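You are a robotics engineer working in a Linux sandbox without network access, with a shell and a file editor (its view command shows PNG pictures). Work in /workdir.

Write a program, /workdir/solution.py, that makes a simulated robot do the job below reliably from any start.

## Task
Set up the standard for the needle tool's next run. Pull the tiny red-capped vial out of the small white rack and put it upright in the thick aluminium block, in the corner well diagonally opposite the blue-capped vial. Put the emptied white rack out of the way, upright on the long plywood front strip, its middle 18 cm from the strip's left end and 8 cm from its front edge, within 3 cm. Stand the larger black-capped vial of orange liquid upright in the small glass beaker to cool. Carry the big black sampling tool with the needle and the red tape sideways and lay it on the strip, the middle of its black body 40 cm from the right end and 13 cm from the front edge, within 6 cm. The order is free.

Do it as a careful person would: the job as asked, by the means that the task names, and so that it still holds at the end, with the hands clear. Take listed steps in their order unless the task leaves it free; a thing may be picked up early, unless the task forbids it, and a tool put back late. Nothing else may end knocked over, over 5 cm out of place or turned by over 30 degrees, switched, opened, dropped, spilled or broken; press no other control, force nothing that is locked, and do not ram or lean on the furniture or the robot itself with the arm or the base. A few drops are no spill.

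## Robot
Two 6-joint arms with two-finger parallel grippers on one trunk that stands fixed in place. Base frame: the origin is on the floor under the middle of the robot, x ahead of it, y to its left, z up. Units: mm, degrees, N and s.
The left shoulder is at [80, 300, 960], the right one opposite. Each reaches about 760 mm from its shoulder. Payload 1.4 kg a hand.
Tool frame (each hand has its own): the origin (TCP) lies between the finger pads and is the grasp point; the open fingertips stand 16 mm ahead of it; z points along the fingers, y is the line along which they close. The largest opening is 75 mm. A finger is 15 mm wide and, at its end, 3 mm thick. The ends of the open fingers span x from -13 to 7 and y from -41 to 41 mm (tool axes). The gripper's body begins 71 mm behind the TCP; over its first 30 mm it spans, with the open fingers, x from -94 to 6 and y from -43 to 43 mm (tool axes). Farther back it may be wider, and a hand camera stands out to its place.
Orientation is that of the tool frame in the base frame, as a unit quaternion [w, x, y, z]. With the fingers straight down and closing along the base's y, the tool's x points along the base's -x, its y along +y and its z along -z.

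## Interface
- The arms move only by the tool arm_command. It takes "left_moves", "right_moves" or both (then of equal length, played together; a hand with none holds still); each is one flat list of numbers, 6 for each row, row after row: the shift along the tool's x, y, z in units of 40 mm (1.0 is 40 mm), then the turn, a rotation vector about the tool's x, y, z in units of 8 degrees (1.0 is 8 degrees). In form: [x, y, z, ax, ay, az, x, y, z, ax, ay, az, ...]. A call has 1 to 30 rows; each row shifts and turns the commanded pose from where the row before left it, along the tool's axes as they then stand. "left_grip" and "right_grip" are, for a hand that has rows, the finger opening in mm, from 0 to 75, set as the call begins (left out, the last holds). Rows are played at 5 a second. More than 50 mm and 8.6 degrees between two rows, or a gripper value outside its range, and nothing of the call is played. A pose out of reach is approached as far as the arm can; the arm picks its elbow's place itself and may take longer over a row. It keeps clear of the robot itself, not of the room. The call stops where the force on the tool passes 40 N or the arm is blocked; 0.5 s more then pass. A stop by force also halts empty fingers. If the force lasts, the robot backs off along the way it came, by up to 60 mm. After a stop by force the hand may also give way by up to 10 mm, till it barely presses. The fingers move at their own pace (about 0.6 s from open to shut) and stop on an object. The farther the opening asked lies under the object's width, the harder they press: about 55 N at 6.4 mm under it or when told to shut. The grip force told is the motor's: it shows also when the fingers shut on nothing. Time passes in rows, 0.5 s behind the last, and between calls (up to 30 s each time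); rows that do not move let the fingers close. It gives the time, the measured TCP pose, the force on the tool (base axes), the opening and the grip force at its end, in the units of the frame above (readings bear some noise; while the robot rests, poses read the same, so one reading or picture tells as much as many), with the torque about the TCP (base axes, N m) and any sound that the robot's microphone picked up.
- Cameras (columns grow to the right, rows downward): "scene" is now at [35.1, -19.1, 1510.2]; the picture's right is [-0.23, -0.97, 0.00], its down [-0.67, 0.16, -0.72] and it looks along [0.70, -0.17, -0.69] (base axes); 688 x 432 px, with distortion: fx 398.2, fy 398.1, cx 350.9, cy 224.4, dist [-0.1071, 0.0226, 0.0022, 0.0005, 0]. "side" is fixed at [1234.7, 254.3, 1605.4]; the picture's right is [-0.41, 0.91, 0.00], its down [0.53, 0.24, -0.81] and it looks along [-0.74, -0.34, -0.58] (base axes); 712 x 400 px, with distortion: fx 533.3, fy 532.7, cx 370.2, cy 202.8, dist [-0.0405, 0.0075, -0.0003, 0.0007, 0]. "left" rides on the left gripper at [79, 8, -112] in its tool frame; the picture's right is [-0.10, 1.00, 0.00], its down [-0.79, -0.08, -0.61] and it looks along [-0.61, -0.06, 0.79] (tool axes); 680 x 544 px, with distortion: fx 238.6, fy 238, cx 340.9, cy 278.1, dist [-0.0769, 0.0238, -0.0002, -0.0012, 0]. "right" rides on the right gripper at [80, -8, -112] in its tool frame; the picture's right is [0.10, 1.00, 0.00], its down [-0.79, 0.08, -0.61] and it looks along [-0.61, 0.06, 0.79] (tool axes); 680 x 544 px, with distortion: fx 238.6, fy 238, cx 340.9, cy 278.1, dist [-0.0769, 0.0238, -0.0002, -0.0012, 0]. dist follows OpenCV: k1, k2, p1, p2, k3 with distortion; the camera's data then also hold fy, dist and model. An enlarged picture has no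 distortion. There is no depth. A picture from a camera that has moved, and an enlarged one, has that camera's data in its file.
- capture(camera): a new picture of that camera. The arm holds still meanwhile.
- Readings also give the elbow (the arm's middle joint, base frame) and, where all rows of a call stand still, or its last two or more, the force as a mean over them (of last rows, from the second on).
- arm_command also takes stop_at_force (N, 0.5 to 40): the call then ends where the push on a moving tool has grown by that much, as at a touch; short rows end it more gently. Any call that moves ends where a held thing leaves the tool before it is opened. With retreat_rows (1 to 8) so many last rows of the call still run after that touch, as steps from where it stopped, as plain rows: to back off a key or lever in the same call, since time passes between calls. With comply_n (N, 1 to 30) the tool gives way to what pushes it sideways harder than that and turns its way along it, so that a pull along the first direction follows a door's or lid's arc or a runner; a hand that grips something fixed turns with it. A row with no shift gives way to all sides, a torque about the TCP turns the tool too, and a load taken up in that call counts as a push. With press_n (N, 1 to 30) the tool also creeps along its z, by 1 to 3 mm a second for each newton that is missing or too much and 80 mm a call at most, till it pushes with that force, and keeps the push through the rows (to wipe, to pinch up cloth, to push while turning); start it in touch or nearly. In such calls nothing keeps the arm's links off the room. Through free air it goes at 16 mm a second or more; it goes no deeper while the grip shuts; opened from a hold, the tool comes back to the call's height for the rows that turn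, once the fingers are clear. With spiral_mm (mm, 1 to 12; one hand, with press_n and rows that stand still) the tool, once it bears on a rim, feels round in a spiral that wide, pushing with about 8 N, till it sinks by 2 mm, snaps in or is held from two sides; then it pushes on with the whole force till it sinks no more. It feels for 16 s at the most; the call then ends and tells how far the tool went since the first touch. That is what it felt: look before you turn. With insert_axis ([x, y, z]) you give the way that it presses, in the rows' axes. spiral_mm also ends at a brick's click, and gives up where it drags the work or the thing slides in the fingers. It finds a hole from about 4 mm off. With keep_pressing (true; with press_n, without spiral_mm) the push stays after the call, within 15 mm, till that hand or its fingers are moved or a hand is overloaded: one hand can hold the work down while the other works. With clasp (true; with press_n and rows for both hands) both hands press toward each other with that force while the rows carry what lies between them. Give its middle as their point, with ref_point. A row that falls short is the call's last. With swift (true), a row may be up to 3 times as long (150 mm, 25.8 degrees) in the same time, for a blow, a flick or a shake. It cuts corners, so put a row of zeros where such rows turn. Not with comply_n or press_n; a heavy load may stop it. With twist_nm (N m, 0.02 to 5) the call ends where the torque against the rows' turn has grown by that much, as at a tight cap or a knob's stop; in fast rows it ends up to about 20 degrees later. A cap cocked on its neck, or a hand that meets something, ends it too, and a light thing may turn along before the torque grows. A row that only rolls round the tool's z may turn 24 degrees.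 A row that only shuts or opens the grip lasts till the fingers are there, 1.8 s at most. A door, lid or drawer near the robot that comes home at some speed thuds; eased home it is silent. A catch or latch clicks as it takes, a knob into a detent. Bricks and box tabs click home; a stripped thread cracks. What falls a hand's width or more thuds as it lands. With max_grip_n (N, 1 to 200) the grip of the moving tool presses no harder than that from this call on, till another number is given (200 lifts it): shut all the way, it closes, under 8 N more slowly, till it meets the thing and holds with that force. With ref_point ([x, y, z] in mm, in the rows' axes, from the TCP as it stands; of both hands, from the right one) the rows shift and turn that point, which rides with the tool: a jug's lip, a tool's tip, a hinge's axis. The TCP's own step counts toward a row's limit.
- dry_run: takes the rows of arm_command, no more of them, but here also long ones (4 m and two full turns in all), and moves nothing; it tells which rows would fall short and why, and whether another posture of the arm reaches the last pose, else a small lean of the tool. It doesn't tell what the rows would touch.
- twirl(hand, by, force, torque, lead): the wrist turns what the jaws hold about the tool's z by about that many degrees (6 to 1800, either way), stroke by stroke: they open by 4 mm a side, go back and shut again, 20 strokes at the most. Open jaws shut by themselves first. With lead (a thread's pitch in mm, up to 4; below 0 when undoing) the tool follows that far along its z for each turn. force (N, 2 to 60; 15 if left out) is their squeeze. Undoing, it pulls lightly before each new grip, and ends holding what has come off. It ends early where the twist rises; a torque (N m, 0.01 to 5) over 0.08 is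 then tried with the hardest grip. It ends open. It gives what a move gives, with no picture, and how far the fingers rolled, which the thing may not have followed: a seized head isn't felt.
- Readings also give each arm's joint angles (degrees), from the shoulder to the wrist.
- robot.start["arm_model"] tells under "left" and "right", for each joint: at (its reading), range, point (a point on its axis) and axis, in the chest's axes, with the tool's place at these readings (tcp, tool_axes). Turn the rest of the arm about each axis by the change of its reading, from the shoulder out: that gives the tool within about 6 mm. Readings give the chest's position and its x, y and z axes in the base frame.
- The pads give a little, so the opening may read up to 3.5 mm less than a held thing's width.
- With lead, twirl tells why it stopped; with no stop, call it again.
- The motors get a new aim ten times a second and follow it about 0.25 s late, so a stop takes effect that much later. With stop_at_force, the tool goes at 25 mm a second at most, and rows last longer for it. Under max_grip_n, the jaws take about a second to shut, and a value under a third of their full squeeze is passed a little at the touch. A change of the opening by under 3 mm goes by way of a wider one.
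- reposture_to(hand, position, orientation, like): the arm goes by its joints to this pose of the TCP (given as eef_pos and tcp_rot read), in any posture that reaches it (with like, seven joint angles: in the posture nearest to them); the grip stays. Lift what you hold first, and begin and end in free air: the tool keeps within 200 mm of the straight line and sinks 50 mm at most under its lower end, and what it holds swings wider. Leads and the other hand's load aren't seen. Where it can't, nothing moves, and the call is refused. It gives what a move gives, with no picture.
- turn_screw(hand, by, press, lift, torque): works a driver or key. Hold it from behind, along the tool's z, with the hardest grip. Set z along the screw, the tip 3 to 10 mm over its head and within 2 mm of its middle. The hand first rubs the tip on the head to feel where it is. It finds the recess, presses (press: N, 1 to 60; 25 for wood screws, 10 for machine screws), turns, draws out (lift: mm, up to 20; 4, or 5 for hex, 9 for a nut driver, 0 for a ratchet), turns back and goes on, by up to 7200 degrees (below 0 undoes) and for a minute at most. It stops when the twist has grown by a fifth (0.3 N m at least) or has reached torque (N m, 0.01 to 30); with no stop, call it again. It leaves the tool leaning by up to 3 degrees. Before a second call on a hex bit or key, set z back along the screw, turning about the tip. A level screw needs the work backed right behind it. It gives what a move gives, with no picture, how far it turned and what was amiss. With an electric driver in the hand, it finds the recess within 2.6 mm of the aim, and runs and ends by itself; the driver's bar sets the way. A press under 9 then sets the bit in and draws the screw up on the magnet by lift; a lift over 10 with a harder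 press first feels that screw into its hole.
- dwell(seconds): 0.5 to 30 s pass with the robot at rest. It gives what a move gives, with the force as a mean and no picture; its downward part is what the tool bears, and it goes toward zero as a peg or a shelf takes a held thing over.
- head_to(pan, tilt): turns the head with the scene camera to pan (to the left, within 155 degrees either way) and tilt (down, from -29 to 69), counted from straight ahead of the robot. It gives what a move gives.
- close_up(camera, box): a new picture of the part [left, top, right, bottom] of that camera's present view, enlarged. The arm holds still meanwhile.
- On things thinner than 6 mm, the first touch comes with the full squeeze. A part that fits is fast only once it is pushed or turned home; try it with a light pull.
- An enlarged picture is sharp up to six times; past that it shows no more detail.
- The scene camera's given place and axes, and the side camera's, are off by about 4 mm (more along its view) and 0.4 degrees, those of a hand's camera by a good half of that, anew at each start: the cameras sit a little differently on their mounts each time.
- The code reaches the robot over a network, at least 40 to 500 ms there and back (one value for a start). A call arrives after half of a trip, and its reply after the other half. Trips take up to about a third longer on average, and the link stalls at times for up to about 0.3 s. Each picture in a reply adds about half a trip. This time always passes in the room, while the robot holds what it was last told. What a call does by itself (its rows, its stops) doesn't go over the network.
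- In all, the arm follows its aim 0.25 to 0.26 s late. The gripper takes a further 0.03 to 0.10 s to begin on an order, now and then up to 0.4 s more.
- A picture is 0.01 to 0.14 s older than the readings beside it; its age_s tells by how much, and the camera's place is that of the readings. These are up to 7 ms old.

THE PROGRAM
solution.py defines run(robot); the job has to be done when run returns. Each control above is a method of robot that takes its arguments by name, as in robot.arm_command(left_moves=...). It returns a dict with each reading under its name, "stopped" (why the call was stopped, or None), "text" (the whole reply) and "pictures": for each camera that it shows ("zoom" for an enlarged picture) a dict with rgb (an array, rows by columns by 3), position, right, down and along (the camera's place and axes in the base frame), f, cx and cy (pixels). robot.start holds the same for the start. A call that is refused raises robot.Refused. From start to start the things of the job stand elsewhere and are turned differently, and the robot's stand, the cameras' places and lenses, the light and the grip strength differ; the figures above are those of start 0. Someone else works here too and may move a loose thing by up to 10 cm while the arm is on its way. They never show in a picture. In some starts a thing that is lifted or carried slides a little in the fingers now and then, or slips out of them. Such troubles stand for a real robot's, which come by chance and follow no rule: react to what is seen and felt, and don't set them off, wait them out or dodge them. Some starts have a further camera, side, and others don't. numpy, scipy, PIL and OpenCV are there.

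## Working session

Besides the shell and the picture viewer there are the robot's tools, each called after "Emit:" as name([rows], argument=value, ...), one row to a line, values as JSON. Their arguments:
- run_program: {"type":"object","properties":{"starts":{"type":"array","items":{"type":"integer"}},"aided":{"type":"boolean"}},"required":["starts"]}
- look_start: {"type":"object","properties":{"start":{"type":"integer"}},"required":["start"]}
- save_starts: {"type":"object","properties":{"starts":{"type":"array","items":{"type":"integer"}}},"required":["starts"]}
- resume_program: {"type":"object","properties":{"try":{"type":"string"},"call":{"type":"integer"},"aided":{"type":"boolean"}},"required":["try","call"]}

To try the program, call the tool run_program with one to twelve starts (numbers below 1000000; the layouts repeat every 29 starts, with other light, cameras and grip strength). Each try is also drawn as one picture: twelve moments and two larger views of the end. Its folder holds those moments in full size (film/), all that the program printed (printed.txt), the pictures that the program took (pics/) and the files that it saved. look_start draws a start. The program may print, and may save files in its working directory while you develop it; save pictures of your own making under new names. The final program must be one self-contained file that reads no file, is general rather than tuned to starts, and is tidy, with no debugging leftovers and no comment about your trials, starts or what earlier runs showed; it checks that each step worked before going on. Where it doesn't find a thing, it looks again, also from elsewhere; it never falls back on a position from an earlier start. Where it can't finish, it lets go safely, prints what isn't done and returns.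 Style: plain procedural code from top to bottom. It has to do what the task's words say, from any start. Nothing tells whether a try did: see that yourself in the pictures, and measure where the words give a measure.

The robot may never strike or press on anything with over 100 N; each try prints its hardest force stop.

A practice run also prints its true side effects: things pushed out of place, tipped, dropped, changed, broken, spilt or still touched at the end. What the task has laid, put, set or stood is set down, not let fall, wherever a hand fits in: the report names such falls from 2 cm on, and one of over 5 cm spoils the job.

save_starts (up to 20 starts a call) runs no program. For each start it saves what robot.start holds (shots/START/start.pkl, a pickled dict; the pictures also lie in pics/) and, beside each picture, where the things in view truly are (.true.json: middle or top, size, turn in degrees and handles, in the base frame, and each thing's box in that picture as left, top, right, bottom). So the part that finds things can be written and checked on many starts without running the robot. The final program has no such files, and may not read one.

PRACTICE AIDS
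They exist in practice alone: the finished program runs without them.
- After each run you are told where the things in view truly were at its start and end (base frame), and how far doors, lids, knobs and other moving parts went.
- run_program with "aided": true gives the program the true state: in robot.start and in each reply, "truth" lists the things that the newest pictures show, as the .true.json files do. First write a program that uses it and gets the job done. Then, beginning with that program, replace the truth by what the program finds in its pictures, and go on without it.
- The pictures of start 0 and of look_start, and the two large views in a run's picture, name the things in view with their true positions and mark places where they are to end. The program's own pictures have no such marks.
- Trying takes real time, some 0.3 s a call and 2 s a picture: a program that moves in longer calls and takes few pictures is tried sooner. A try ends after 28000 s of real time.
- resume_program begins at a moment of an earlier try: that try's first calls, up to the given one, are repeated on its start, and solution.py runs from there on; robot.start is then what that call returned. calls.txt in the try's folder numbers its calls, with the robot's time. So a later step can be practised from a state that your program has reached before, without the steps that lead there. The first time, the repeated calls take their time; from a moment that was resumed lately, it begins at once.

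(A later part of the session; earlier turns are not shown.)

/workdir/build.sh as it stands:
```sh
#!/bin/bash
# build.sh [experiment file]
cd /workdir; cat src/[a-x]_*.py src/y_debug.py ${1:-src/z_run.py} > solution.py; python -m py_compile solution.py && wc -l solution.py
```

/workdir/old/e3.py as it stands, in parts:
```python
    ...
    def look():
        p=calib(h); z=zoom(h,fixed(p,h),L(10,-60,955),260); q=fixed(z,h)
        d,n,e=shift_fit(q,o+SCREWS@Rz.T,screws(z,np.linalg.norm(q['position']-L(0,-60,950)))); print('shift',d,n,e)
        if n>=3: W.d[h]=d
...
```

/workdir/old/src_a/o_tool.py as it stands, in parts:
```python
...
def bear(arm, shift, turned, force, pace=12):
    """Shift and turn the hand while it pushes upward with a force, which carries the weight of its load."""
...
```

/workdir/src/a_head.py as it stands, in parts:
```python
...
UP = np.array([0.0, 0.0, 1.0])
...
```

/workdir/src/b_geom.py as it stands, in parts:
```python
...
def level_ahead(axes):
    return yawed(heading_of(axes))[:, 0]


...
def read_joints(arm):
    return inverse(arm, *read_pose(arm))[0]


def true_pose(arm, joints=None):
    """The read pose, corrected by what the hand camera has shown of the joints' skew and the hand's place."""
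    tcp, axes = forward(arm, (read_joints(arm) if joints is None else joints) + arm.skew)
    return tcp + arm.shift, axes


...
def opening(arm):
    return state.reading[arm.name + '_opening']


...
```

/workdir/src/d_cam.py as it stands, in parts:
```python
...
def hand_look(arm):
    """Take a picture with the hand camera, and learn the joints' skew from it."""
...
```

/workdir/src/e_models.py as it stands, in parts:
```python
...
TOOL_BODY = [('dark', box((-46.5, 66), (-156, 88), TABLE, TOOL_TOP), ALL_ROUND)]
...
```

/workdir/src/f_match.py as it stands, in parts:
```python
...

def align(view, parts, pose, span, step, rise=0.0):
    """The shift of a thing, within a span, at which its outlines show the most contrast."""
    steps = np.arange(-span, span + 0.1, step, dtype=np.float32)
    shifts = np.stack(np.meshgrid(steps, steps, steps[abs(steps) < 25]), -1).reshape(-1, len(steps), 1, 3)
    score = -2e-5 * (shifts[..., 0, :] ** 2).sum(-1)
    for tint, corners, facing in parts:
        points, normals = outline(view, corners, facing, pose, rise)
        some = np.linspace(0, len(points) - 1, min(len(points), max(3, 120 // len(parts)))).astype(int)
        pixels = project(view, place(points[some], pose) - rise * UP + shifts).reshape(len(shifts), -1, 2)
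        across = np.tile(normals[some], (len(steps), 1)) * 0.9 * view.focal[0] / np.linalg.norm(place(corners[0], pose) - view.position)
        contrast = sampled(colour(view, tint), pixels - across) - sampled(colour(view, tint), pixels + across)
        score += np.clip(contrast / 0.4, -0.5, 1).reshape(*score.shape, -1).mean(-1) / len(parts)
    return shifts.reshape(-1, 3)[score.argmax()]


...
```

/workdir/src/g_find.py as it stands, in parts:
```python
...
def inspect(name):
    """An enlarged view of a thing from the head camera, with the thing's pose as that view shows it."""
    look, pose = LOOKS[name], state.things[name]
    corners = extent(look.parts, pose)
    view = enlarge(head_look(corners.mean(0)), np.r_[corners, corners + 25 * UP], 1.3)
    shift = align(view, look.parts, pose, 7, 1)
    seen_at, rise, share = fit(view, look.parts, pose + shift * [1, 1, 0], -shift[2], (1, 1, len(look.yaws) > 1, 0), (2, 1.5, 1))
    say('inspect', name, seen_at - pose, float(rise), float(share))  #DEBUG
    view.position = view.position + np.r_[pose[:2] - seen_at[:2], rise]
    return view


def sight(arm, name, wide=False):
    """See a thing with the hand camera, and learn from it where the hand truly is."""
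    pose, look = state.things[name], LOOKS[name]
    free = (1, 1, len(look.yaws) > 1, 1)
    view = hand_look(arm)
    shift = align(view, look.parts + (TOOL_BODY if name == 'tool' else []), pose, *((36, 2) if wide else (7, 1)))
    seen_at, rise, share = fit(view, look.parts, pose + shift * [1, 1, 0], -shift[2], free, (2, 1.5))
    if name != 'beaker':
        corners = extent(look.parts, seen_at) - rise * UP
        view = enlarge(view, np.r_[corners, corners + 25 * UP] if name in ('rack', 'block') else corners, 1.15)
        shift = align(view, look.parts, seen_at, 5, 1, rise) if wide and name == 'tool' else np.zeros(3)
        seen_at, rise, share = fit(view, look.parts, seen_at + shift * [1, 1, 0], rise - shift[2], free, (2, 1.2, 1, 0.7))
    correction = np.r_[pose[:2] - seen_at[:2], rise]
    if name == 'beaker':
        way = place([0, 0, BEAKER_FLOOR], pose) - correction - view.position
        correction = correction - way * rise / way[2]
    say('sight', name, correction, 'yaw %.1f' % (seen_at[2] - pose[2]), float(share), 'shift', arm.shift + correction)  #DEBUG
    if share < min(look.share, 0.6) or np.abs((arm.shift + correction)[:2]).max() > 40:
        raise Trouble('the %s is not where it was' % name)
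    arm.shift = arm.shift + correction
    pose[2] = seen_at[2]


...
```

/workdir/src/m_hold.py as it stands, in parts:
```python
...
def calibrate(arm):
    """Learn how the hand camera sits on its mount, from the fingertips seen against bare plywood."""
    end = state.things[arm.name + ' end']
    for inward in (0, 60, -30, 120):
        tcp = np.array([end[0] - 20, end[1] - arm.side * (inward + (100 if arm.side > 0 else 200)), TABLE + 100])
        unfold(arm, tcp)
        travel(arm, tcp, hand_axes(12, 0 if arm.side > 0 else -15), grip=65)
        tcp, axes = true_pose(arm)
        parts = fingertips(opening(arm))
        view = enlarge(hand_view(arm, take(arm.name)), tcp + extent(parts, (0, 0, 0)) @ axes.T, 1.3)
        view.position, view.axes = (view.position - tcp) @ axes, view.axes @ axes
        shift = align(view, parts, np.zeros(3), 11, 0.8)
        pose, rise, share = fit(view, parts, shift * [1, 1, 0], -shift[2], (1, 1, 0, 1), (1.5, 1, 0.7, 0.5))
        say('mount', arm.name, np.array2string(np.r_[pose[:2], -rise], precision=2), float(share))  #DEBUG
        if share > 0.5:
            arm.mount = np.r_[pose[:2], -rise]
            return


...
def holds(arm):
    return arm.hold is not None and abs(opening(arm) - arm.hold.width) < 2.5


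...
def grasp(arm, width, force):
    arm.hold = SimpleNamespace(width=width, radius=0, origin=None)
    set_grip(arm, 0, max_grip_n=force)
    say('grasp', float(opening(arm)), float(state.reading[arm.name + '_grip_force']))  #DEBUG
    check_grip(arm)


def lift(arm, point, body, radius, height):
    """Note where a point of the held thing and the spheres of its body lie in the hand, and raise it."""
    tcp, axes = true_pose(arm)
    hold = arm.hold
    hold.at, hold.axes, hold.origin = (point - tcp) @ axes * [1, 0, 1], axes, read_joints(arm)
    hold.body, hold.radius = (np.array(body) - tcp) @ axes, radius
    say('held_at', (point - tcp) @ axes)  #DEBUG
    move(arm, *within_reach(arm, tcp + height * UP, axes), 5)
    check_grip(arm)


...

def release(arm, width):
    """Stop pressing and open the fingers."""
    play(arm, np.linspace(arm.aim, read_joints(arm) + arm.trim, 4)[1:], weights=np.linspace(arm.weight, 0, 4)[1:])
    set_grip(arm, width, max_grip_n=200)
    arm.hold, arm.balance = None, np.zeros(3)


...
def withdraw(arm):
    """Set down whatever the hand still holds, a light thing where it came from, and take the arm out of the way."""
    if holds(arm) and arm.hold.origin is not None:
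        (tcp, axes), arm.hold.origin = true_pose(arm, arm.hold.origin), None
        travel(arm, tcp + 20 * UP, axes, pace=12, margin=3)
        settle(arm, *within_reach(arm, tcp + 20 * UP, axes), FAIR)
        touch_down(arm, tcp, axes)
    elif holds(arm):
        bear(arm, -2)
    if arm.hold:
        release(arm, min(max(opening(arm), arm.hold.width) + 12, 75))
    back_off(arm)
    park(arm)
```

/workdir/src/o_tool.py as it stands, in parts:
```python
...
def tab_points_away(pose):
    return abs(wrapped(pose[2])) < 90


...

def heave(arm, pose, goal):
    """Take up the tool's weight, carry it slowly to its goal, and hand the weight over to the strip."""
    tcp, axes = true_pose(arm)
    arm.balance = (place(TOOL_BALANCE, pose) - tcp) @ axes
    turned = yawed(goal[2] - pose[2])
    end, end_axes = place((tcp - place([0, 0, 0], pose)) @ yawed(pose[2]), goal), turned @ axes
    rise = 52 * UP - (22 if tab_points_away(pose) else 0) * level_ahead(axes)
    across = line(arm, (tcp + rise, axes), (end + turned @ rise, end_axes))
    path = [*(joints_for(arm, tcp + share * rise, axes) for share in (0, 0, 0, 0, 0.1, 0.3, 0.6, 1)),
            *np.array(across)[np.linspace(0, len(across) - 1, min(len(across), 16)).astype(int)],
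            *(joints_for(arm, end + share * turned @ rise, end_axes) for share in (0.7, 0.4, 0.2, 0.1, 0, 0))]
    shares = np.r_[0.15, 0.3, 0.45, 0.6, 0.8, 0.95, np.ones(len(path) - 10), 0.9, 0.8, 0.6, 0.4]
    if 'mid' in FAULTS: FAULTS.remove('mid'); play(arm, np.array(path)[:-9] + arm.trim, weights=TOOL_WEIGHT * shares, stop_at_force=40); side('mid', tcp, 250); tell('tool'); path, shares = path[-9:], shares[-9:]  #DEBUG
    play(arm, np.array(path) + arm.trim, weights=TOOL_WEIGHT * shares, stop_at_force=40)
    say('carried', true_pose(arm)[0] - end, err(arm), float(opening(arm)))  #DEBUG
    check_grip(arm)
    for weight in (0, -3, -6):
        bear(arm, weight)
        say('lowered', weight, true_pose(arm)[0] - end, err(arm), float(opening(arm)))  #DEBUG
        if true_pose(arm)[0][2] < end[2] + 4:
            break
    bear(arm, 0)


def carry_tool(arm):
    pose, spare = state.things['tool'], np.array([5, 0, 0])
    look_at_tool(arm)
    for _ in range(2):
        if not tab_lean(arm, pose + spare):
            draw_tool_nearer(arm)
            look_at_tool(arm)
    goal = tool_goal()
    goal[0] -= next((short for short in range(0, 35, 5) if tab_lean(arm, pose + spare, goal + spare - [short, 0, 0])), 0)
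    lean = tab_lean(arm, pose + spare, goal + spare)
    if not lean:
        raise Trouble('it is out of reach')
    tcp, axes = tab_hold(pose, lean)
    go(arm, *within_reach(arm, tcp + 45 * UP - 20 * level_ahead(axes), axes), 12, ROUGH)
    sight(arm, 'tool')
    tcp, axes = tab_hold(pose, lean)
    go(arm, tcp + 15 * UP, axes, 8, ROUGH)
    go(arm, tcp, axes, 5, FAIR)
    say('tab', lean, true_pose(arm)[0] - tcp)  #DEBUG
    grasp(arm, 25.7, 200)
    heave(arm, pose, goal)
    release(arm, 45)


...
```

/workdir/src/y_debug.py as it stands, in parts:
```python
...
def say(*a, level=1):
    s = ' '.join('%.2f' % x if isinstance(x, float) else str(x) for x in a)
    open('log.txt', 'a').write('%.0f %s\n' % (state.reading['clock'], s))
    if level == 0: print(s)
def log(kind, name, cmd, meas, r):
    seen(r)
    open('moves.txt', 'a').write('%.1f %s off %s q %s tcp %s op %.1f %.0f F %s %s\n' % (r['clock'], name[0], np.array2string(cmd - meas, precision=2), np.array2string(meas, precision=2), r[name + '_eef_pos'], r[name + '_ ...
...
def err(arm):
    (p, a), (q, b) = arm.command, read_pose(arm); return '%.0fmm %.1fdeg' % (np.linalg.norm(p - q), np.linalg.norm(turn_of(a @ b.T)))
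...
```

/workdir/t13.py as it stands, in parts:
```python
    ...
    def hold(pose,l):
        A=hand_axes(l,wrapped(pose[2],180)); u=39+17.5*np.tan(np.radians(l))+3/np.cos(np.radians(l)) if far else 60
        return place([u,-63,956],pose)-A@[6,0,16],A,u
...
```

```bash
cd /workdir; python - <<'E'
def sub(f,a,b):
    s=open(f).read(); assert a in s,(f,a); open(f,'w').write(s.replace(a,b,1))
sub('src/f_match.py','''def align(view, parts, pose, span, step, rise=0.0):
    """The shift of a thing, within a span, at which its outlines show the most contrast."""
    steps = np.arange(-span, span + 0.1, step, dtype=np.float32)
    shifts = np.stack(np.meshgrid(steps, steps, steps[abs(steps) < 25]), -1).reshape(-1, len(steps), 1, 3)
''','''def align(view, parts, pose, spans, step, rise=0.0):
    """The shift of a thing, within spans along x, y and z, at which its outlines show the most contrast."""
    xs, ys, zs = (np.arange(-span, span + 0.1, step, dtype=np.float32) for span in spans)
    shifts = np.stack(np.meshgrid(xs, ys, zs), -1).reshape(-1, len(ys), 1, 3)
''')
sub('src/f_match.py',"np.tile(normals[some], (len(steps), 1))","np.tile(normals[some], (len(ys), 1))")
sub('src/g_find.py',"align(view, look.parts, pose, 7, 1)","align(view, look.parts, pose, (7, 7, 7), 1)")
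sub('src/g_find.py','''    free = (1, 1, len(look.yaws) > 1, 1)
    view = hand_look(arm)
    shift = align(view, look.parts + (TOOL_BODY if name == 'tool' else []), pose, *((36, 2) if wide else (7, 1)))
''','''    # From close by, the tool's screw heads are seen too flatly to tell how far ahead they are.
    shows_range = wide or name != 'tool'
    free = (shows_range, 1, len(look.yaws) > 1, 1)
    spans, step = ((36, 36, 24), 2) if wide else ((7 * shows_range, 7, 7), 1)
    view = hand_look(arm)
    shift = align(view, look.parts + (TOOL_BODY if name == 'tool' else []), pose, spans, step)
''')
sub('src/g_find.py',"align(view, look.parts, seen_at, 5, 1, rise)","align(view, look.parts, seen_at, (5, 5, 5), 1, rise)")
sub('src/m_hold.py',"np.zeros(3), 11, 0.8)","np.zeros(3), (11, 11, 11), 0.8)")
sub('src/m_hold.py',"arm.hold = SimpleNamespace(width=width, radius=0, origin=None)","arm.hold = SimpleNamespace(width=width, radius=0, origin=read_joints(arm), to_put_back=False)")
sub('src/m_hold.py',"    hold.at, hold.axes, hold.origin = (point - tcp) @ axes * [1, 0, 1], axes, read_joints(arm)\n","    hold.at, hold.axes, hold.to_put_back = (point - tcp) @ axes * [1, 0, 1], axes, True\n")
sub('src/m_hold.py','''def release(arm, width):''','''def lay_down(arm):
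    """Hand the load's weight over to the strip, and press it flat if it has tipped in the fingers."""
    for weight in (0, -2, -4, -6):
        bear(arm, weight)
        say('lowered', weight, true_pose(arm)[0] - true_pose(arm, arm.hold.origin)[0], err(arm), float(opening(arm)))  #DEBUG
        if true_pose(arm)[0][2] < true_pose(arm, arm.hold.origin)[0][2] + 4:
            break
    bear(arm, 0)


def release(arm, width):''')
sub('src/m_hold.py','''    if holds(arm) and arm.hold.origin is not None:
        (tcp, axes), arm.hold.origin = true_pose(arm, arm.hold.origin), None
''','''    if holds(arm) and arm.hold.to_put_back:
        arm.hold.to_put_back = False
        tcp, axes = true_pose(arm, arm.hold.origin)
''')
sub('src/m_hold.py',"        bear(arm, -2)\n","        lay_down(arm)\n")
s=open('src/o_tool.py').read()
a=s.index("    for weight in (0, -3, -6):"); b=s.index("\n\ndef carry_tool")
s=s[:a]+s[b:]
s=s.replace('''    """Take up the tool's weight, carry it slowly to its goal, and hand the weight over to the strip."""''','''    """Take up the tool's weight, carry it slowly to its goal and lower it."""''')
s=s.replace("    heave(arm, pose, goal)\n","    heave(arm, pose, goal)\n    lay_down(arm)\n")
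s=s.replace("rise = 52 * UP - (22 if tab_points_away(pose) else 0) * level_ahead(axes)","rise = 48 * UP - 22 * level_ahead(axes) if tab_points_away(pose) else 54 * UP")
open('src/o_tool.py','w').write(s)
E
sed -i "s/^FAULTS = .*/FAULTS = []; ONLY = slice(0, 4)/" src/y_debug.py; ./build.sh; sed -n '/^def heave/,/^def carry_tool/p' src/o_tool.py | grep -v DEBUG | tail -8
```

```text
1404 solution.py
            *np.array(across)[np.linspace(0, len(across) - 1, min(len(across), 16)).astype(int)],
            *(joints_for(arm, end + share * turned @ rise, end_axes) for share in (0.7, 0.4, 0.2, 0.1, 0, 0))]
    shares = np.r_[0.15, 0.3, 0.45, 0.6, 0.8, 0.95, np.ones(len(path) - 10), 0.9, 0.8, 0.6, 0.4]
    play(arm, np.array(path) + arm.trim, weights=TOOL_WEIGHT * shares, stop_at_force=40)
    check_grip(arm)


def carry_tool(arm):
```

Emit:
run_program(starts=[23,24,25,26,27,28,29,34,36,43,45,49], aided=true)

```text
start 23: the program ran to its end; ended at 412 s after 204 calls; force stops 0; side effects: none; picture: runs/030_start23/film.png
truly, at the start (base frame, mm): red-capped standard vial middle [686.0, 367.0, 926.0], turned -90.0 degrees; front right well of the vial block top [623.0, 95.0, 926.0], turned -90.0 degrees; reaction vial middle [530.0, 220.0, 942.0], turned -90.0 degrees; small beaker middle [545.0, 148.0, 944.0], turned -98.0 degrees; white vial rack middle [722.0, 349.0, 915.0], turned -90.0 degrees; plywood front strip top [621.0, -85.0, 907.0], turned -90.0 degrees; needle sampling tool middle [610.0, -154.0, 948.0], turned 177.0 degrees; solvent vial cap middle [570.0, -215.0, 961.0], turned 177.0 degrees; solvent vial middle [570.0, -209.0, 961.0], turned 177.0 degrees; solvent vial cap middle [623.0, -218.0, 961.0], turned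 177.0 degrees; solvent vial middle [623.0, -211.0, 961.0], turned 177.0 degrees; lab wipe cloth middle [653.0, 748.0, 872.0]
truly, at the end (base frame, mm): red-capped standard vial middle [623.0, 95.0, 942.0], turned -95.0 degrees; front right well of the vial block top [623.0, 95.0, 926.0], turned -90.0 degrees; reaction vial middle [544.0, 147.0, 946.0], turned -76.0 degrees; small beaker middle [545.0, 148.0, 944.0], turned -98.0 degrees; white vial rack middle [571.0, 366.0, 915.0], turned -90.0 degrees; plywood front strip top [621.0, -85.0, 907.0], turned -90.0 degrees; needle sampling tool middle [637.0, -290.0, 948.0], turned -180.0 degrees; solvent vial cap middle [600.0, -353.0, 961.0], turned -180.0 degrees
truly, parts that move: hotplate power switch turns from -12 (shut) to 12 (open) degrees: 12 at the start, 12 to 12 on the way, 12 at the end; heat knob turns from 0 (shut) to 270 (open) degrees: 0 at the start, 0 to 0 on the way, 0 at the end; chromatograph power switch turns from -12 (shut) to 12 (open) degrees: 12 at the start, 12 to 12 on the way, 12 at the end; stir knob turns from 0 (shut) to 270 (open) degrees: 0 at the start, 0 to 0 on the way, 0 at the end
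All is done.

start 24: the program ran to its end; ended at 337 s after 176 calls; force stops 0; side effects: none; picture: runs/030_start24/film.png
truly, at the start (base frame, mm): red-capped standard vial middle [578.0, 305.0, 926.0], turned -90.0 degrees; front right well of the vial block top [573.0, 95.0, 926.0], turned -90.0 degrees; reaction vial middle [480.0, 220.0, 942.0], turned -90.0 degrees; small beaker middle [503.0, 133.0, 944.0], turned 46.0 degrees; white vial rack middle [614.0, 287.0, 915.0], turned -90.0 degrees; plywood front strip top [571.0, -85.0, 907.0], turned -90.0 degrees; needle sampling tool middle [567.0, -152.0, 948.0], turned -176.0 degrees; reaction vial cap middle [480.0, 220.0, 975.0], turned -90.0 degrees; solvent vial cap middle [534.0, -217.0, 961.0], turned -176.0 degrees; solvent vial middle [534.0, -211.0, 961.0], turned -176.0 degrees; vial cap middle [578.0, 305.0, 942.0], turned -90.0 degrees; solvent vial cap middle [587.0, -214.0, 961.0], turned -176.0 degrees; solvent vial middle [587.0, -207.0, 961.0], turned -176.0 degrees; syringe plunger middle [622.0, -200.0, 931.0], slid to 0.0 (shut 0.0, open 30.0); aluminum vial block middle [600.0, 140.0, 927.0], turned -90.0 degrees; sample vial middle [627.0, 185.0, 942.0], turned -90.0 degrees
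truly, at the end (base frame, mm): red-capped standard vial middle [573.0, 95.0, 942.0], turned -117.0 degrees; front right well of the vial block top [573.0, 95.0, 926.0], turned -90.0 degrees; reaction vial middle [505.0, 130.0, 946.0], turned -100.0 degrees; small beaker middle [503.0, 133.0, 944.0], turned 46.0 degrees; white vial rack middle [523.0, 372.0, 915.0], turned -90.0 degrees; plywood front strip top [571.0, -85.0, 907.0], turned -90.0 degrees; needle sampling tool middle [589.0, -302.0, 948.0], turned 180.0 degrees; solvent vial cap middle [553.0, -364.0, 961.0], turned 180.0 degrees; solvent vial middle [553.0, -358.0, 961.0], turned 180.0 degrees; solvent vial cap middle [606.0, -364.0, 961.0], turned 180.0 degrees
truly, parts that move: syringe plunger slides from 0 (shut) to 30 (open) mm: 0 at the start, 0 to 0 on the way, 0 at the end; hotplate power switch turns from -12 (shut) to 12 (open) degrees: 12 at the start, 12 to 12 on the way, 12 at the end; heat knob turns from 0 (shut) to 270 (open) degrees: 0 at the start, 0 to 0 on the way, 0 at the end; stir knob turns from 0 (shut) to 270 (open) degrees: 0 at the start, 0 to 0 on the way, 0 at the end
All is done.

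start 25: the program ran to its end; ended at 336 s after 174 calls; force stops 0; side effects: none; picture: runs/030_start25/film.png
truly, at the start (base frame, mm): red-capped standard vial middle [641.0, 414.0, 926.0], turned -90.0 degrees; front right well of the vial block top [623.0, 145.0, 926.0], turned -90.0 degrees; reaction vial middle [530.0, 270.0, 942.0], turned -90.0 degrees; small beaker middle [518.0, 184.0, 944.0], turned 82.0 degrees; white vial rack middle [677.0, 396.0, 915.0], turned -90.0 degrees; plywood front strip top [621.0, -35.0, 907.0], turned -90.0 degrees; needle sampling tool middle [638.0, -171.0, 948.0], turned 161.0 degrees; solvent vial cap middle [583.0, -219.0, 961.0], turned 161.0 degrees; solvent vial middle [585.0, -213.0, 961.0], turned 161.0 degrees; solvent vial cap middle [633.0, -236.0, 961.0], turned 161.0 degrees; solvent vial middle [635.0, -230.0, 961.0], turned 161.0 degrees; vial cap middle [641.0, 414.0, 942.0], turned -90.0 degrees; reaction vial cap middle [530.0, 270.0, 975.0], turned -90.0 degrees; lab wipe cloth middle [653.0, 798.0, 872.0]
truly, at the end (base frame, mm): red-capped standard vial middle [624.0, 145.0, 942.0], turned -93.0 degrees; front right well of the vial block top [623.0, 145.0, 926.0], turned -90.0 degrees; reaction vial middle [525.0, 182.0, 946.0], turned -101.0 degrees; small beaker middle [518.0, 184.0, 944.0], turned 82.0 degrees; white vial rack middle [569.0, 416.0, 915.0], turned -90.0 degrees; plywood front strip top [621.0, -35.0, 907.0], turned -90.0 degrees; needle sampling tool middle [641.0, -245.0, 948.0], turned -179.0 degrees
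truly, parts that move: hotplate power switch turns from -12 (shut) to 12 (open) degrees: 12 at the start, 12 to 12 on the way, 12 at the end; heat knob turns from 0 (shut) to 270 (open) degrees: 0 at the start, 0 to 0 on the way, 0 at the end; stir knob turns from 0 (shut) to 270 (open) degrees: 0 at the start, 0 to 0 on the way, 0 at the end; chromatograph power switch turns from -12 (shut) to 12 (open) degrees: 12 at the start, 12 to 12 on the way, 12 at the end
All is done.

start 26: the program ran to its end; ended at 372 s after 184 calls; force stops 0; side effects: none; picture: runs/030_start26/film.png
truly, at the start (base frame, mm): red-capped standard vial middle [639.0, 310.0, 926.0], turned -90.0 degrees; front right well of the vial block top [623.0, 95.0, 926.0], turned -90.0 degrees; reaction vial middle [530.0, 220.0, 942.0], turned -90.0 degrees; small beaker middle [537.0, 71.0, 944.0], turned 174.0 degrees; white vial rack middle [675.0, 292.0, 915.0], turned -90.0 degrees; plywood front strip top [621.0, -85.0, 907.0], turned -90.0 degrees; needle sampling tool middle [629.0, -223.0, 948.0], turned -160.0 degrees; reaction vial cap middle [530.0, 220.0, 975.0], turned -90.0 degrees; solvent vial middle [614.0, -289.0, 961.0], turned -160.0 degrees; solvent vial cap middle [616.0, -295.0, 961.0], turned -160.0 degrees; vial cap middle [639.0, 310.0, 942.0], turned -90.0 degrees; solvent vial middle [664.0, -271.0, 961.0], turned -160.0 degrees; solvent vial cap middle [666.0, -277.0, 961.0], turned -160.0 degrees; aluminum vial block middle [650.0, 140.0, 927.0], turned -90.0 degrees; sample vial middle [677.0, 185.0, 942.0], turned -90.0 degrees; vial cap middle [677.0, 185.0, 958.0], turned -90.0 degrees
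truly, at the end (base frame, mm): red-capped standard vial middle [623.0, 96.0, 942.0], turned -147.0 degrees; front right well of the vial block top [623.0, 95.0, 926.0], turned -90.0 degrees; reaction vial middle [538.0, 70.0, 946.0], turned -106.0 degrees; small beaker middle [537.0, 71.0, 944.0], turned 174.0 degrees; white vial rack middle [567.0, 370.0, 915.0], turned -90.0 degrees; plywood front strip top [621.0, -85.0, 907.0], turned -90.0 degrees; needle sampling tool middle [636.0, -301.0, 948.0], turned -180.0 degrees; solvent vial cap middle [599.0, -364.0, 961.0], turned -179.0 degrees; solvent vial middle [599.0, -358.0, 961.0], turned -179.0 degrees
truly, parts that move: hotplate power switch turns from -12 (shut) to 12 (open) degrees: 12 at the start, 12 to 12 on the way, 12 at the end; syringe plunger slides from 0 (shut) to 30 (open) mm: 0 at the start, 0 to 0 on the way, 0 at the end; heat knob turns from 0 (shut) to 270 (open) degrees: 0 at the start, 0 to 0 on the way, 0 at the end; stir knob turns from 0 (shut) to 270 (open) degrees: 0 at the start, 0 to 0 on the way, 0 at the end
All is done.

start 27: the program ran to its end; ended at 382 s after 177 calls; force stops 0; side effects: none; picture: runs/030_start27/film.png
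truly, at the start (base frame, mm): red-capped standard vial middle [583.0, 309.0, 926.0], turned -90.0 degrees; front right well of the vial block top [573.0, 95.0, 926.0], turned -90.0 degrees; reaction vial middle [480.0, 220.0, 942.0], turned -90.0 degrees; small beaker middle [497.0, 92.0, 944.0], turned -179.0 degrees; white vial rack middle [619.0, 291.0, 915.0], turned -90.0 degrees; plywood front strip top [571.0, -85.0, 907.0], turned -90.0 degrees; needle sampling tool middle [557.0, -155.0, 948.0], turned 178.0 degrees; reaction vial cap middle [480.0, 220.0, 975.0], turned -90.0 degrees; solvent vial cap middle [518.0, -217.0, 961.0], turned 178.0 degrees; solvent vial middle [519.0, -211.0, 961.0], turned 178.0 degrees; solvent vial cap middle [571.0, -218.0, 961.0], turned 178.0 degrees; vial cap middle [583.0, 309.0, 942.0], turned -90.0 degrees; solvent vial middle [572.0, -212.0, 961.0], turned 178.0 degrees; syringe plunger middle [608.0, -208.0, 931.0], slid to 0.0 (shut 0.0, open 30.0); aluminum vial block middle [600.0, 140.0, 927.0], turned -90.0 degrees; sample vial middle [627.0, 185.0, 942.0], turned -90.0 degrees
truly, at the end (base frame, mm): red-capped standard vial middle [574.0, 94.0, 942.0], turned -161.0 degrees; front right well of the vial block top [573.0, 95.0, 926.0], turned -90.0 degrees; reaction vial middle [501.0, 88.0, 946.0], turned -105.0 degrees; small beaker middle [496.0, 91.0, 944.0], turned -178.0 degrees; white vial rack middle [517.0, 371.0, 915.0], turned -89.0 degrees; plywood front strip top [571.0, -85.0, 907.0], turned -90.0 degrees; needle sampling tool middle [588.0, -307.0, 948.0], turned 180.0 degrees; solvent vial cap middle [549.0, -370.0, 961.0], turned 180.0 degrees; solvent vial middle [549.0, -363.0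, 961.0], turned 180.0 degrees; solvent vial cap middle [602.0, -370.0, 961.0], turned 180.0 degrees
truly, parts that move: syringe plunger slides from 0 (shut) to 30 (open) mm: 0 at the start, 0 to 0 on the way, 0 at the end; hotplate power switch turns from -12 (shut) to 12 (open) degrees: 12 at the start, 12 to 12 on the way, 12 at the end; heat knob turns from 0 (shut) to 270 (open) degrees: 0 at the start, 0 to 0 on the way, 0 at the end; stir knob turns from 0 (shut) to 270 (open) degrees: 0 at the start, 0 to 0 on the way, 0 at the end; chromatograph power switch turns from -12 (shut) to 12 (open) degrees: 12 at the start, 12 to 12 on the way, 12 at the end
Trouble with putting the emptied rack away: the rack is not where it was.
All is done.

start 28: the program ran to its end; ended at 385 s after 200 calls; force stops 0; side effects: none; picture: runs/030_start28/film.png
truly, at the start (base frame, mm): red-capped standard vial middle [467.0, 293.0, 926.0], turned -90.0 degrees; front right well of the vial block top [573.0, 95.0, 926.0], turned -90.0 degrees; reaction vial middle [480.0, 220.0, 942.0], turned -90.0 degrees; small beaker middle [503.0, 149.0, 944.0], turned 157.0 degrees; white vial rack middle [503.0, 275.0, 915.0], turned -90.0 degrees; plywood front strip top [571.0, -85.0, 907.0], turned -90.0 degrees; needle sampling tool middle [567.0, -144.0, 948.0], turned 0.0 degrees; vial cap middle [467.0, 293.0, 942.0], turned -90.0 degrees; reaction vial cap middle [480.0, 220.0, 975.0], turned -90.0 degrees; syringe plunger middle [514.0, -93.0, 931.0], slid to 0.0 (shut 0.0, open 30.0); solvent vial middle [550.0, -87.0, 961.0], turned 0.0 degrees; aluminum vial block middle [600.0, 140.0, 927.0], turned -90.0 degrees; sample vial middle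 [627.0, 185.0, 942.0], turned -90.0 degrees; vial cap middle [627.0, 185.0, 958.0], turned -90.0 degrees; solvent vial cap middle [550.0, -81.0, 961.0], turned 0.0 degrees; solvent vial middle [603.0, -87.0, 961.0], turned 0.0 degrees
truly, at the end (base frame, mm): red-capped standard vial middle [573.0, 95.0, 942.0], turned -108.0 degrees; front right well of the vial block top [573.0, 95.0, 926.0], turned -90.0 degrees; reaction vial middle [506.0, 148.0, 946.0], turned -86.0 degrees; small beaker middle [503.0, 149.0, 944.0], turned 157.0 degrees; white vial rack middle [521.0, 367.0, 915.0], turned -90.0 degrees; plywood front strip top [571.0, -85.0, 907.0], turned -90.0 degrees; needle sampling tool middle [551.0, -351.0, 948.0], turned 0.0 degrees; syringe plunger middle [499.0, -299.0, 931.0], slid to 0.0 (shut 0.0, open 30.0); solvent vial middle [536.0, -295.0, 961.0], turned 0.0 degrees
truly, parts that move: syringe plunger slides from 0 (shut) to 30 (open) mm: 0 at the start, 0 to 0 on the way, 0 at the end
Trouble with putting the emptied rack away: stopped in row 11 (left hand): the held thing left the tool; the commanded pose is now the measured one.
Trouble with putting the emptied rack away: the rack is not where it was.
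All is done.

start 29: the program ran to its end; ended at 415 s after 193 calls; force stops 0; side effects: none; picture: runs/030_start29/film.png
truly, at the start (base frame, mm): red-capped standard vial middle [568.0, 242.0, 926.0], turned -90.0 degrees; front right well of the vial block top [623.0, 45.0, 926.0], turned -90.0 degrees; reaction vial middle [530.0, 170.0, 942.0], turned -90.0 degrees; small beaker middle [529.0, 107.0, 944.0], turned -44.0 degrees; white vial rack middle [604.0, 224.0, 915.0], turned -90.0 degrees; plywood front strip top [621.0, -135.0, 907.0], turned -90.0 degrees; needle sampling tool middle [659.0, -202.0, 948.0], turned 8.0 degrees; vial cap middle [568.0, 242.0, 942.0], turned -90.0 degrees; reaction vial cap middle [530.0, 170.0, 975.0], turned -90.0 degrees; syringe plunger middle [600.0, -159.0, 931.0], slid to 0.0 (shut 0.0, open 30.0); solvent vial middle [635.0, -148.0, 961.0], turned 8.0 degrees; solvent vial cap middle [634.0, -142.0, 961.0], turned 8.0 degrees; sample vial middle [677.0, 135.0, 942.0], turned -90.0 degrees; aluminum vial block middle [650.0, 90.0, 927.0], turned -90.0 degrees; vial cap middle [677.0, 135.0, 958.0], turned -90.0 degrees; solvent vial middle [687.0, -141.0, 961.0], turned 8.0 degrees
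truly, at the end (base frame, mm): red-capped standard vial middle [624.0, 45.0, 942.0], turned -92.0 degrees; front right well of the vial block top [623.0, 45.0, 926.0], turned -90.0 degrees; reaction vial middle [528.0, 108.0, 946.0], turned -49.0 degrees; small beaker middle [529.0, 107.0, 944.0], turned -45.0 degrees; white vial rack middle [570.0, 318.0, 915.0], turned -90.0 degrees; plywood front strip top [621.0, -135.0, 907.0], turned -90.0 degrees; needle sampling tool middle [599.0, -399.0, 948.0], turned 0.0 degrees; syringe plunger middle [546.0, -348.0, 931.0], slid to 0.0 (shut 0.0, open 30.0); solvent vial middle [582.0, -342.0, 961.0], turned 0.0 degrees
truly, parts that move: syringe plunger slides from 0 (shut) to 30 (open) mm: 0 at the start, 0 to 0 on the way, 0 at the end
All is done.

start 34: the program ran to its end; ended at 407 s after 174 calls; force stops 0; side effects: none; picture: runs/030_start34/film.png
truly, at the start (base frame, mm): front right well of the vial block top [523.0, 95.0, 926.0], turned -90.0 degrees; reaction vial middle [430.0, 220.0, 942.0], turned -90.0 degrees; small beaker middle [450.0, 75.0, 944.0], turned -52.0 degrees; white vial rack middle [648.0, 327.0, 915.0], turned -90.0 degrees; plywood front strip top [521.0, -85.0, 907.0], turned -90.0 degrees; needle sampling tool middle [528.0, -214.0, 948.0], turned -2.0 degrees; reaction vial cap middle [430.0, 220.0, 975.0], turned -90.0 degrees; syringe plunger middle [477.0, -161.0, 931.0], slid to 0.0 (shut 0.0, open 30.0); solvent vial middle [514.0, -157.0, 961.0], turned -2.0 degrees; aluminum vial block middle [550.0, 140.0, 927.0], turned -90.0 degrees; solvent vial cap middle [514.0, -151.0, 961.0], turned -2.0 degrees; sample vial middle [577.0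, 185.0, 942.0], turned -90.0 degrees; vial cap middle [577.0, 185.0, 958.0], turned -90.0 degrees; solvent vial middle [567.0, -159.0, 961.0], turned -2.0 degrees; solvent vial cap middle [567.0, -152.0, 961.0], turned -2.0 degrees
truly, at the end (base frame, mm): red-capped standard vial middle [524.0, 95.0, 942.0], turned -168.0 degrees; front right well of the vial block top [523.0, 95.0, 926.0], turned -90.0 degrees; reaction vial middle [453.0, 72.0, 946.0], turned -108.0 degrees; small beaker middle [450.0, 75.0, 944.0], turned -52.0 degrees; white vial rack middle [480.0, 369.0, 915.0], turned -90.0 degrees; plywood front strip top [521.0, -85.0, 907.0], turned -90.0 degrees; needle sampling tool middle [494.0, -343.0, 948.0], turned -2.0 degrees; syringe plunger middle [444.0, -290.0, 931.0], slid to 0.0 (shut 0.0, open 30.0); solvent vial middle [481.0, -286.0, 961.0], turned -2.0 degrees; lab wipe cloth middle [553.0, 748.0, 872.0]; solvent vial cap middle [481.0, -279.0, 961.0], turned -2.0 degrees; solvent vial middle [534.0, -287.0, 961.0], turned -2.0 degrees
truly, parts that move: syringe plunger slides from 0 (shut) to 30 (open) mm: 0 at the start, 0 to 0 on the way, 0 at the end; hotplate power switch turns from -12 (shut) to 12 (open) degrees: 12 at the start, 12 to 12 on the way, 12 at the end; heat knob turns from 0 (shut) to 270 (open) degrees: 0 at the start, 0 to 0 on the way, 0 at the end; stir knob turns from 0 (shut) to 270 (open) degrees: 0 at the start, 0 to 0 on the way, 0 at the end; chromatograph power switch turns from -12 (shut) to 12 (open) degrees: 12 at the start, 12 to 12 on the way, 12 at the end
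All is done.

start 36: the program ran to its end; ended at 417 s after 197 calls; force stops 0; side effects: none; picture: runs/030_start36/film.png
truly, at the start (base frame, mm): red-capped standard vial middle [566.0, 361.0, 926.0], turned -90.0 degrees; front right well of the vial block top [623.0, 45.0, 926.0], turned -90.0 degrees; reaction vial middle [530.0, 170.0, 942.0], turned -90.0 degrees; small beaker middle [534.0, 104.0, 944.0], turned 108.0 degrees; white vial rack middle [602.0, 343.0, 915.0], turned -90.0 degrees; plywood front strip top [621.0, -135.0, 907.0], turned -90.0 degrees; needle sampling tool middle [679.0, -214.0, 948.0], turned -172.0 degrees; solvent vial middle [651.0, -275.0, 961.0], turned -172.0 degrees; solvent vial cap middle [652.0, -282.0, 961.0], turned -172.0 degrees; solvent vial middle [703.0, -268.0, 961.0], turned -172.0 degrees; solvent vial cap middle [704.0, -274.0, 961.0], turned -172.0 degrees; vial cap middle [566.0, 361.0, 942.0], turned -90.0 degrees; lab wipe cloth middle [653.0, 698.0, 872.0]
truly, at the end (base frame, mm): red-capped standard vial middle [624.0, 44.0, 942.0], turned -115.0 degrees; front right well of the vial block top [623.0, 45.0, 926.0], turned -90.0 degrees; reaction vial middle [532.0, 104.0, 946.0], turned -49.0 degrees; small beaker middle [534.0, 104.0, 944.0], turned 107.0 degrees; white vial rack middle [571.0, 317.0, 915.0], turned -91.0 degrees; plywood front strip top [621.0, -135.0, 907.0], turned -90.0 degrees; needle sampling tool middle [641.0, -345.0, 948.0], turned 180.0 degrees; solvent vial cap middle [605.0, -408.0, 961.0], turned -180.0 degrees; solvent vial middle [605.0, -401.0, 961.0], turned -180.0 degrees
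truly, parts that move: hotplate power switch turns from -12 (shut) to 12 (open) degrees: 12 at the start, 12 to 12 on the way, 12 at the end; heat knob turns from 0 (shut) to 270 (open) degrees: 0 at the start, 0 to 0 on the way, 0 at the end
Trouble with laying the sampling tool aside: stopped in row 10 (right hand): the held thing left the tool; the commanded pose is now the measured one.
All is done.

start 43: the program ran to its end; ended at 496 s after 232 calls; force stops 0; side effects: none; picture: runs/030_start43/film.png
truly, at the start (base frame, mm): red-capped standard vial middle [617.0, 426.0, 926.0], turned -90.0 degrees; front right well of the vial block top [673.0, 95.0, 926.0], turned -90.0 degrees; reaction vial middle [580.0, 220.0, 942.0], turned -90.0 degrees; small beaker middle [584.0, 111.0, 944.0], turned -66.0 degrees; white vial rack middle [653.0, 408.0, 915.0], turned -90.0 degrees; plywood front strip top [671.0, -85.0, 907.0], turned -90.0 degrees; needle sampling tool middle [683.0, -182.0, 948.0], turned -11.0 degrees; syringe plunger middle [642.0, -121.0, 931.0], slid to 0.0 (shut 0.0, open 30.0); solvent vial middle [678.0, -123.0, 961.0], turned -11.0 degrees; solvent vial cap middle [679.0, -117.0, 961.0], turned -11.0 degrees; solvent vial middle [730.0, -133.0, 961.0], turned -11.0 degrees; vial cap middle [617.0, 426.0, 942.0], turned -90.0 degrees; solvent vial cap middle [731.0, -127.0, 961.0], turned -11.0 degrees
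truly, at the end (base frame, mm): red-capped standard vial middle [674.0, 95.0, 942.0], turned -134.0 degrees; front right well of the vial block top [673.0, 95.0, 926.0], turned -90.0 degrees; reaction vial middle [588.0, 108.0, 946.0], turned -101.0 degrees; small beaker middle [584.0, 111.0, 944.0], turned -66.0 degrees; white vial rack middle [620.0, 371.0, 915.0], turned -90.0 degrees; plywood front strip top [671.0, -85.0, 907.0], turned -90.0 degrees; needle sampling tool middle [645.0, -348.0, 948.0], turned 0.0 degrees
truly, parts that move: syringe plunger slides from 0 (shut) to 30 (open) mm: 0 at the start, 0 to 0 on the way, -0 at the end; heat knob turns from 0 (shut) to 270 (open) degrees: 0 at the start, 0 to 0 on the way, 0 at the end; hotplate power switch turns from -12 (shut) to 12 (open) degrees: 12 at the start, 12 to 12 on the way, 12 at the end
All is done.

start 45: the program ran to its end; ended at 369 s after 164 calls; force stops 0; side effects: none; picture: runs/030_start45/film.png
truly, at the start (base frame, mm): red-capped standard vial middle [550.0, 406.0, 926.0], turned -90.0 degrees; front right well of the vial block top [573.0, 95.0, 926.0], turned -90.0 degrees; reaction vial middle [480.0, 220.0, 942.0], turned -90.0 degrees; small beaker middle [470.0, 47.0, 944.0], turned 126.0 degrees; white vial rack middle [586.0, 388.0, 915.0], turned -90.0 degrees; plywood front strip top [571.0, -85.0, 907.0], turned -90.0 degrees; needle sampling tool middle [560.0, -200.0, 948.0], turned 180.0 degrees; solvent vial cap middle [523.0, -263.0, 961.0], turned 180.0 degrees; solvent vial middle [523.0, -257.0, 961.0], turned 180.0 degrees; solvent vial cap middle [576.0, -263.0, 961.0], turned 180.0 degrees; solvent vial middle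 [576.0, -257.0, 961.0], turned 180.0 degrees; syringe plunger middle [612.0, -252.0, 931.0], slid to 0.0 (shut 0.0, open 30.0); vial cap middle [550.0, 406.0, 942.0], turned -90.0 degrees; lab wipe cloth middle [603.0, 748.0, 872.0]; reaction vial cap middle [480.0, 220.0, 975.0], turned -90.0 degrees
truly, at the end (base frame, mm): red-capped standard vial middle [574.0, 95.0, 942.0], turned -125.0 degrees; front right well of the vial block top [573.0, 95.0, 926.0], turned -90.0 degrees; reaction vial middle [473.0, 44.0, 946.0], turned -112.0 degrees; small beaker middle [470.0, 47.0, 944.0], turned 126.0 degrees; white vial rack middle [521.0, 373.0, 915.0], turned -90.0 degrees; plywood front strip top [571.0, -85.0, 907.0], turned -90.0 degrees; needle sampling tool middle [587.0, -304.0, 948.0], turned 180.0 degrees; solvent vial cap middle [550.0, -367.0, 961.0], turned 179.0 degrees; solvent vial middle [550.0, -361.0, 961.0], turned 179.0 degrees; solvent vial cap middle [602.0, -367.0, 961.0], turned 179.0 degrees; solvent vial middle [602.0, -361.0, 961.0], turned 179.0 degrees
truly, parts that move: syringe plunger slides from 0 (shut) to 30 (open) mm: 0 at the start, 0 to 0 on the way, 0 at the end; hotplate power switch turns from -12 (shut) to 12 (open) degrees: 12 at the start, 12 to 12 on the way, 12 at the end; heat knob turns from 0 (shut) to 270 (open) degrees: 0 at the start, 0 to 0 on the way, 0 at the end
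All is done.

start 49: the program ran to its end; ended at 341 s after 169 calls; force stops 0; side effects: none; picture: runs/030_start49/film.png
truly, at the start (base frame, mm): red-capped standard vial middle [606.0, 371.0, 926.0], turned -90.0 degrees; front right well of the vial block top [573.0, 45.0, 926.0], turned -90.0 degrees; reaction vial middle [480.0, 170.0, 942.0], turned -90.0 degrees; small beaker middle [470.0, 31.0, 944.0], turned 86.0 degrees; white vial rack middle [642.0, 353.0, 915.0], turned -90.0 degrees; plywood front strip top [571.0, -135.0, 907.0], turned -90.0 degrees; needle sampling tool middle [593.0, -235.0, 948.0], turned 168.0 degrees; reaction vial cap middle [480.0, 170.0, 975.0], turned -90.0 degrees; solvent vial cap middle [544.0, -289.0, 961.0], turned 168.0 degrees; solvent vial middle [545.0, -282.0, 961.0], turned 168.0 degrees; solvent vial cap middle [595.0, -300.0, 961.0], turned 168.0 degrees; solvent vial middle [597.0, -294.0, 961.0], turned 168.0 degrees; vial cap middle [606.0, 371.0, 942.0], turned -90.0 degrees; syringe plunger middle [633.0, -297.0, 931.0], slid to 0.0 (shut 0.0, open 30.0); aluminum vial block middle [600.0, 90.0, 927.0], turned -90.0 degrees; sample vial middle [627.0, 135.0, 942.0], turned -90.0 degrees
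truly, at the end (base frame, mm): red-capped standard vial middle [574.0, 45.0, 942.0], turned -124.0 degrees; front right well of the vial block top [573.0, 45.0, 926.0], turned -90.0 degrees; reaction vial middle [470.0, 27.0, 946.0], turned -107.0 degrees; small beaker middle [470.0, 31.0, 944.0], turned 86.0 degrees; white vial rack middle [518.0, 325.0, 915.0], turned -89.0 degrees; plywood front strip top [571.0, -135.0, 907.0], turned -90.0 degrees; needle sampling tool middle [589.0, -360.0, 948.0], turned 180.0 degrees; solvent vial cap middle [551.0, -423.0, 961.0], turned 180.0 degrees; solvent vial middle [551.0, -417.0, 961.0], turned 180.0 degrees; solvent vial cap middle [603.0, -423.0, 961.0], turned 180.0 degrees; solvent vial middle [603.0, -417.0, 961.0], turned 180.0 degrees; lab wipe cloth middle [603.0, 698.0, 872.0]
truly, parts that move: syringe plunger slides from 0 (shut) to 30 (open) mm: 0 at the start, 0 to 0 on the way, 0 at the end; hotplate power switch turns from -12 (shut) to 12 (open) degrees: 12 at the start, 12 to 12 on the way, 12 at the end; chromatograph power switch turns from -12 (shut) to 12 (open) degrees: 12 at the start, 12 to 12 on the way, 12 at the end; heat knob turns from 0 (shut) to 270 (open) degrees: 0 at the start, 0 to 0 on the way, 0 at the end
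All is done.
```

```bash
cd /workdir; ls runs/030_start28 | grep -v "^v[0-9]"; cat > st.py <<'E'
import re,sys,glob
for d in sorted(glob.glob('runs/%s_start*'%sys.argv[1])):
    L=open(d+'/log.txt').read()
    f=lambda p:re.findall(p,L)
    ent=f(r'enter (\S+) (\S+) \[')
    print(d[5:].replace('start','s'),'tries',len(ent),ent[-1] if len(ent)>1 else '','tilt r',','.join(f(r"TRUTH red .*'tilt': (\d+)")),'o',','.join(f(r"TRUTH orange .*'tilt': (\d+)")),'k',','.join(f(r"TRUTH rack .*'tilt': (\d+)")),
      'carried',[x.split()[-1] for x in f(r'carried \[(.*?)\]')],'low',f(r'lowered (\S+)')[-1:], 'draw',len(f('drawn')),'merit',[int(float(x.split()[0])) for x in f(r'hold \[(.*?)\]')][:3], 'maxsettle',len(f('settle 5')))
E
python st.py 030; grep -h -B3 -A1 "TROUBLE" runs/030_start28/log.txt runs/030_start36/log.txt runs/030_start27/log.txt | grep -E "MOVED|TROUBLE|sight" | cut -c1-130; grep -h "MOVED white" runs/030_start2[78]/log.txt | cut -c1-100;  grep -h "MOVED needle" runs/030_start36/log.txt | cut -c1-100
```

```text
calls.txt
film
film.png
log.txt
moves.txt
pics
printed.txt
solution.py
030_s23 tries 6 ('-2.50', '3.60') tilt r 2,2,2,2,2,2,3 o 1,1 k 1 carried ['5.5'] low ['0'] draw 0 merit [23, 20, 21] maxsettle 1
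030_s24 tries 1  tilt r 1,2 o 1,2 k 4 carried ['35.5'] low ['-4'] draw 0 merit [25, 20, 24] maxsettle 0
030_s25 tries 2 ('-2.50', '1.80') tilt r 1,1,1 o 1,1 k 2 carried ['3.7'] low ['0'] draw 0 merit [25, 27, 24] maxsettle 1
030_s26 tries 4 ('0.50', '0') tilt r 0,0,0,0,1 o 1,1 k 1 carried ['31.8'] low ['-4'] draw 0 merit [25, 25, 24] maxsettle 0
030_s27 tries 1  tilt r 0,1 o 1,1 k 1 carried ['2.8'] low ['0'] draw 0 merit [25, 20, 24] maxsettle 0
030_s28 tries 1  tilt r 0,1 o 1,1 k 1 carried ['5.'] low ['0'] draw 0 merit [24, 24, 24] maxsettle 0
030_s29 tries 1  tilt r 1,2 o 1,1 k 1 carried ['0.6'] low ['0'] draw 1 merit [15, 26, 24] maxsettle 1
030_s34 tries 1  tilt r 2,2 o 2,1 k 1 carried ['2.5'] low ['0'] draw 0 merit [25, 26, 24] maxsettle 1
030_s36 tries 1  tilt r 1,1 o 1,0 k 1 carried ['3.6'] low ['0'] draw 0 merit [21, 25, 25] maxsettle 2
030_s43 tries 5 ('-5.50', '0') tilt r 2,3,2,2,2,2 o 2,2 k 1 carried ['18.'] low ['-4'] draw 1 merit [25, 16, 24] maxsettle 3
030_s45 tries 1  tilt r 1,1 o 0,1 k 2 carried ['20.9'] low ['-4'] draw 0 merit [25, 27, 24] maxsettle 0
030_s49 tries 1  tilt r 1,1 o 0,1 k 1 carried ['4.5'] low ['0'] draw 0 merit [25, 27, 25] maxsettle 1
225 TROUBLE stopped in row 11 (left hand): the held thing left the tool; the commanded pose is now the measured one
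246 sight rack [-4.9 -8.3  6.8] yaw -1.9 0.04 shift [-19.8  -1.6   1.6]
246 TROUBLE the rack is not where it was
333 TROUBLE stopped in row 10 (right hand): the held thing left the tool; the commanded pose is now the measured one
240 sight rack [-4.3 -2.5 -7.5] yaw -0.1 0.12 shift [ 1.7 -1.7 -8. ]
240 TROUBLE the rack is not where it was
240 MOVED white vial rack [619.0, 291.0, 915.0] -> [629.0, 383.0, 915.0] -95.00 0
278 MOVED white vial rack [630.0, 381.0, 915.0] -> [628.0, 381.0, 927.0] -95.00 1
283 MOVED white vial rack [628.0, 381.0, 927.0] -> [515.0, 368.0, 929.0] -90.00 1
287 MOVED white vial rack [515.0, 370.0, 924.0] -> [517.0, 371.0, 915.0] -90.00 0
221 MOVED white vial rack [503.0, 275.0, 915.0] -> [500.0, 275.0, 929.0] -90.00 1
224 MOVED white vial rack [500.0, 275.0, 929.0] -> [506.0, 335.0, 915.0] -91.00 0
246 MOVED white vial rack [506.0, 335.0, 915.0] -> [491.0, 395.0, 915.0] -92.00 0
282 MOVED white vial rack [492.0, 394.0, 915.0] -> [489.0, 394.0, 930.0] -91.00 1
284 MOVED white vial rack [489.0, 394.0, 930.0] -> [510.0, 368.0, 929.0] -90.00 1
285 MOVED white vial rack [510.0, 368.0, 929.0] -> [513.0, 368.0, 921.0] -89.00 1
293 MOVED white vial rack [515.0, 368.0, 924.0] -> [519.0, 367.0, 915.0] -90.00 0
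386 MOVED needle sampling tool [676.0, -212.0, 948.0] -> [642.0, -345.0, 949.0] 180.00 1
```

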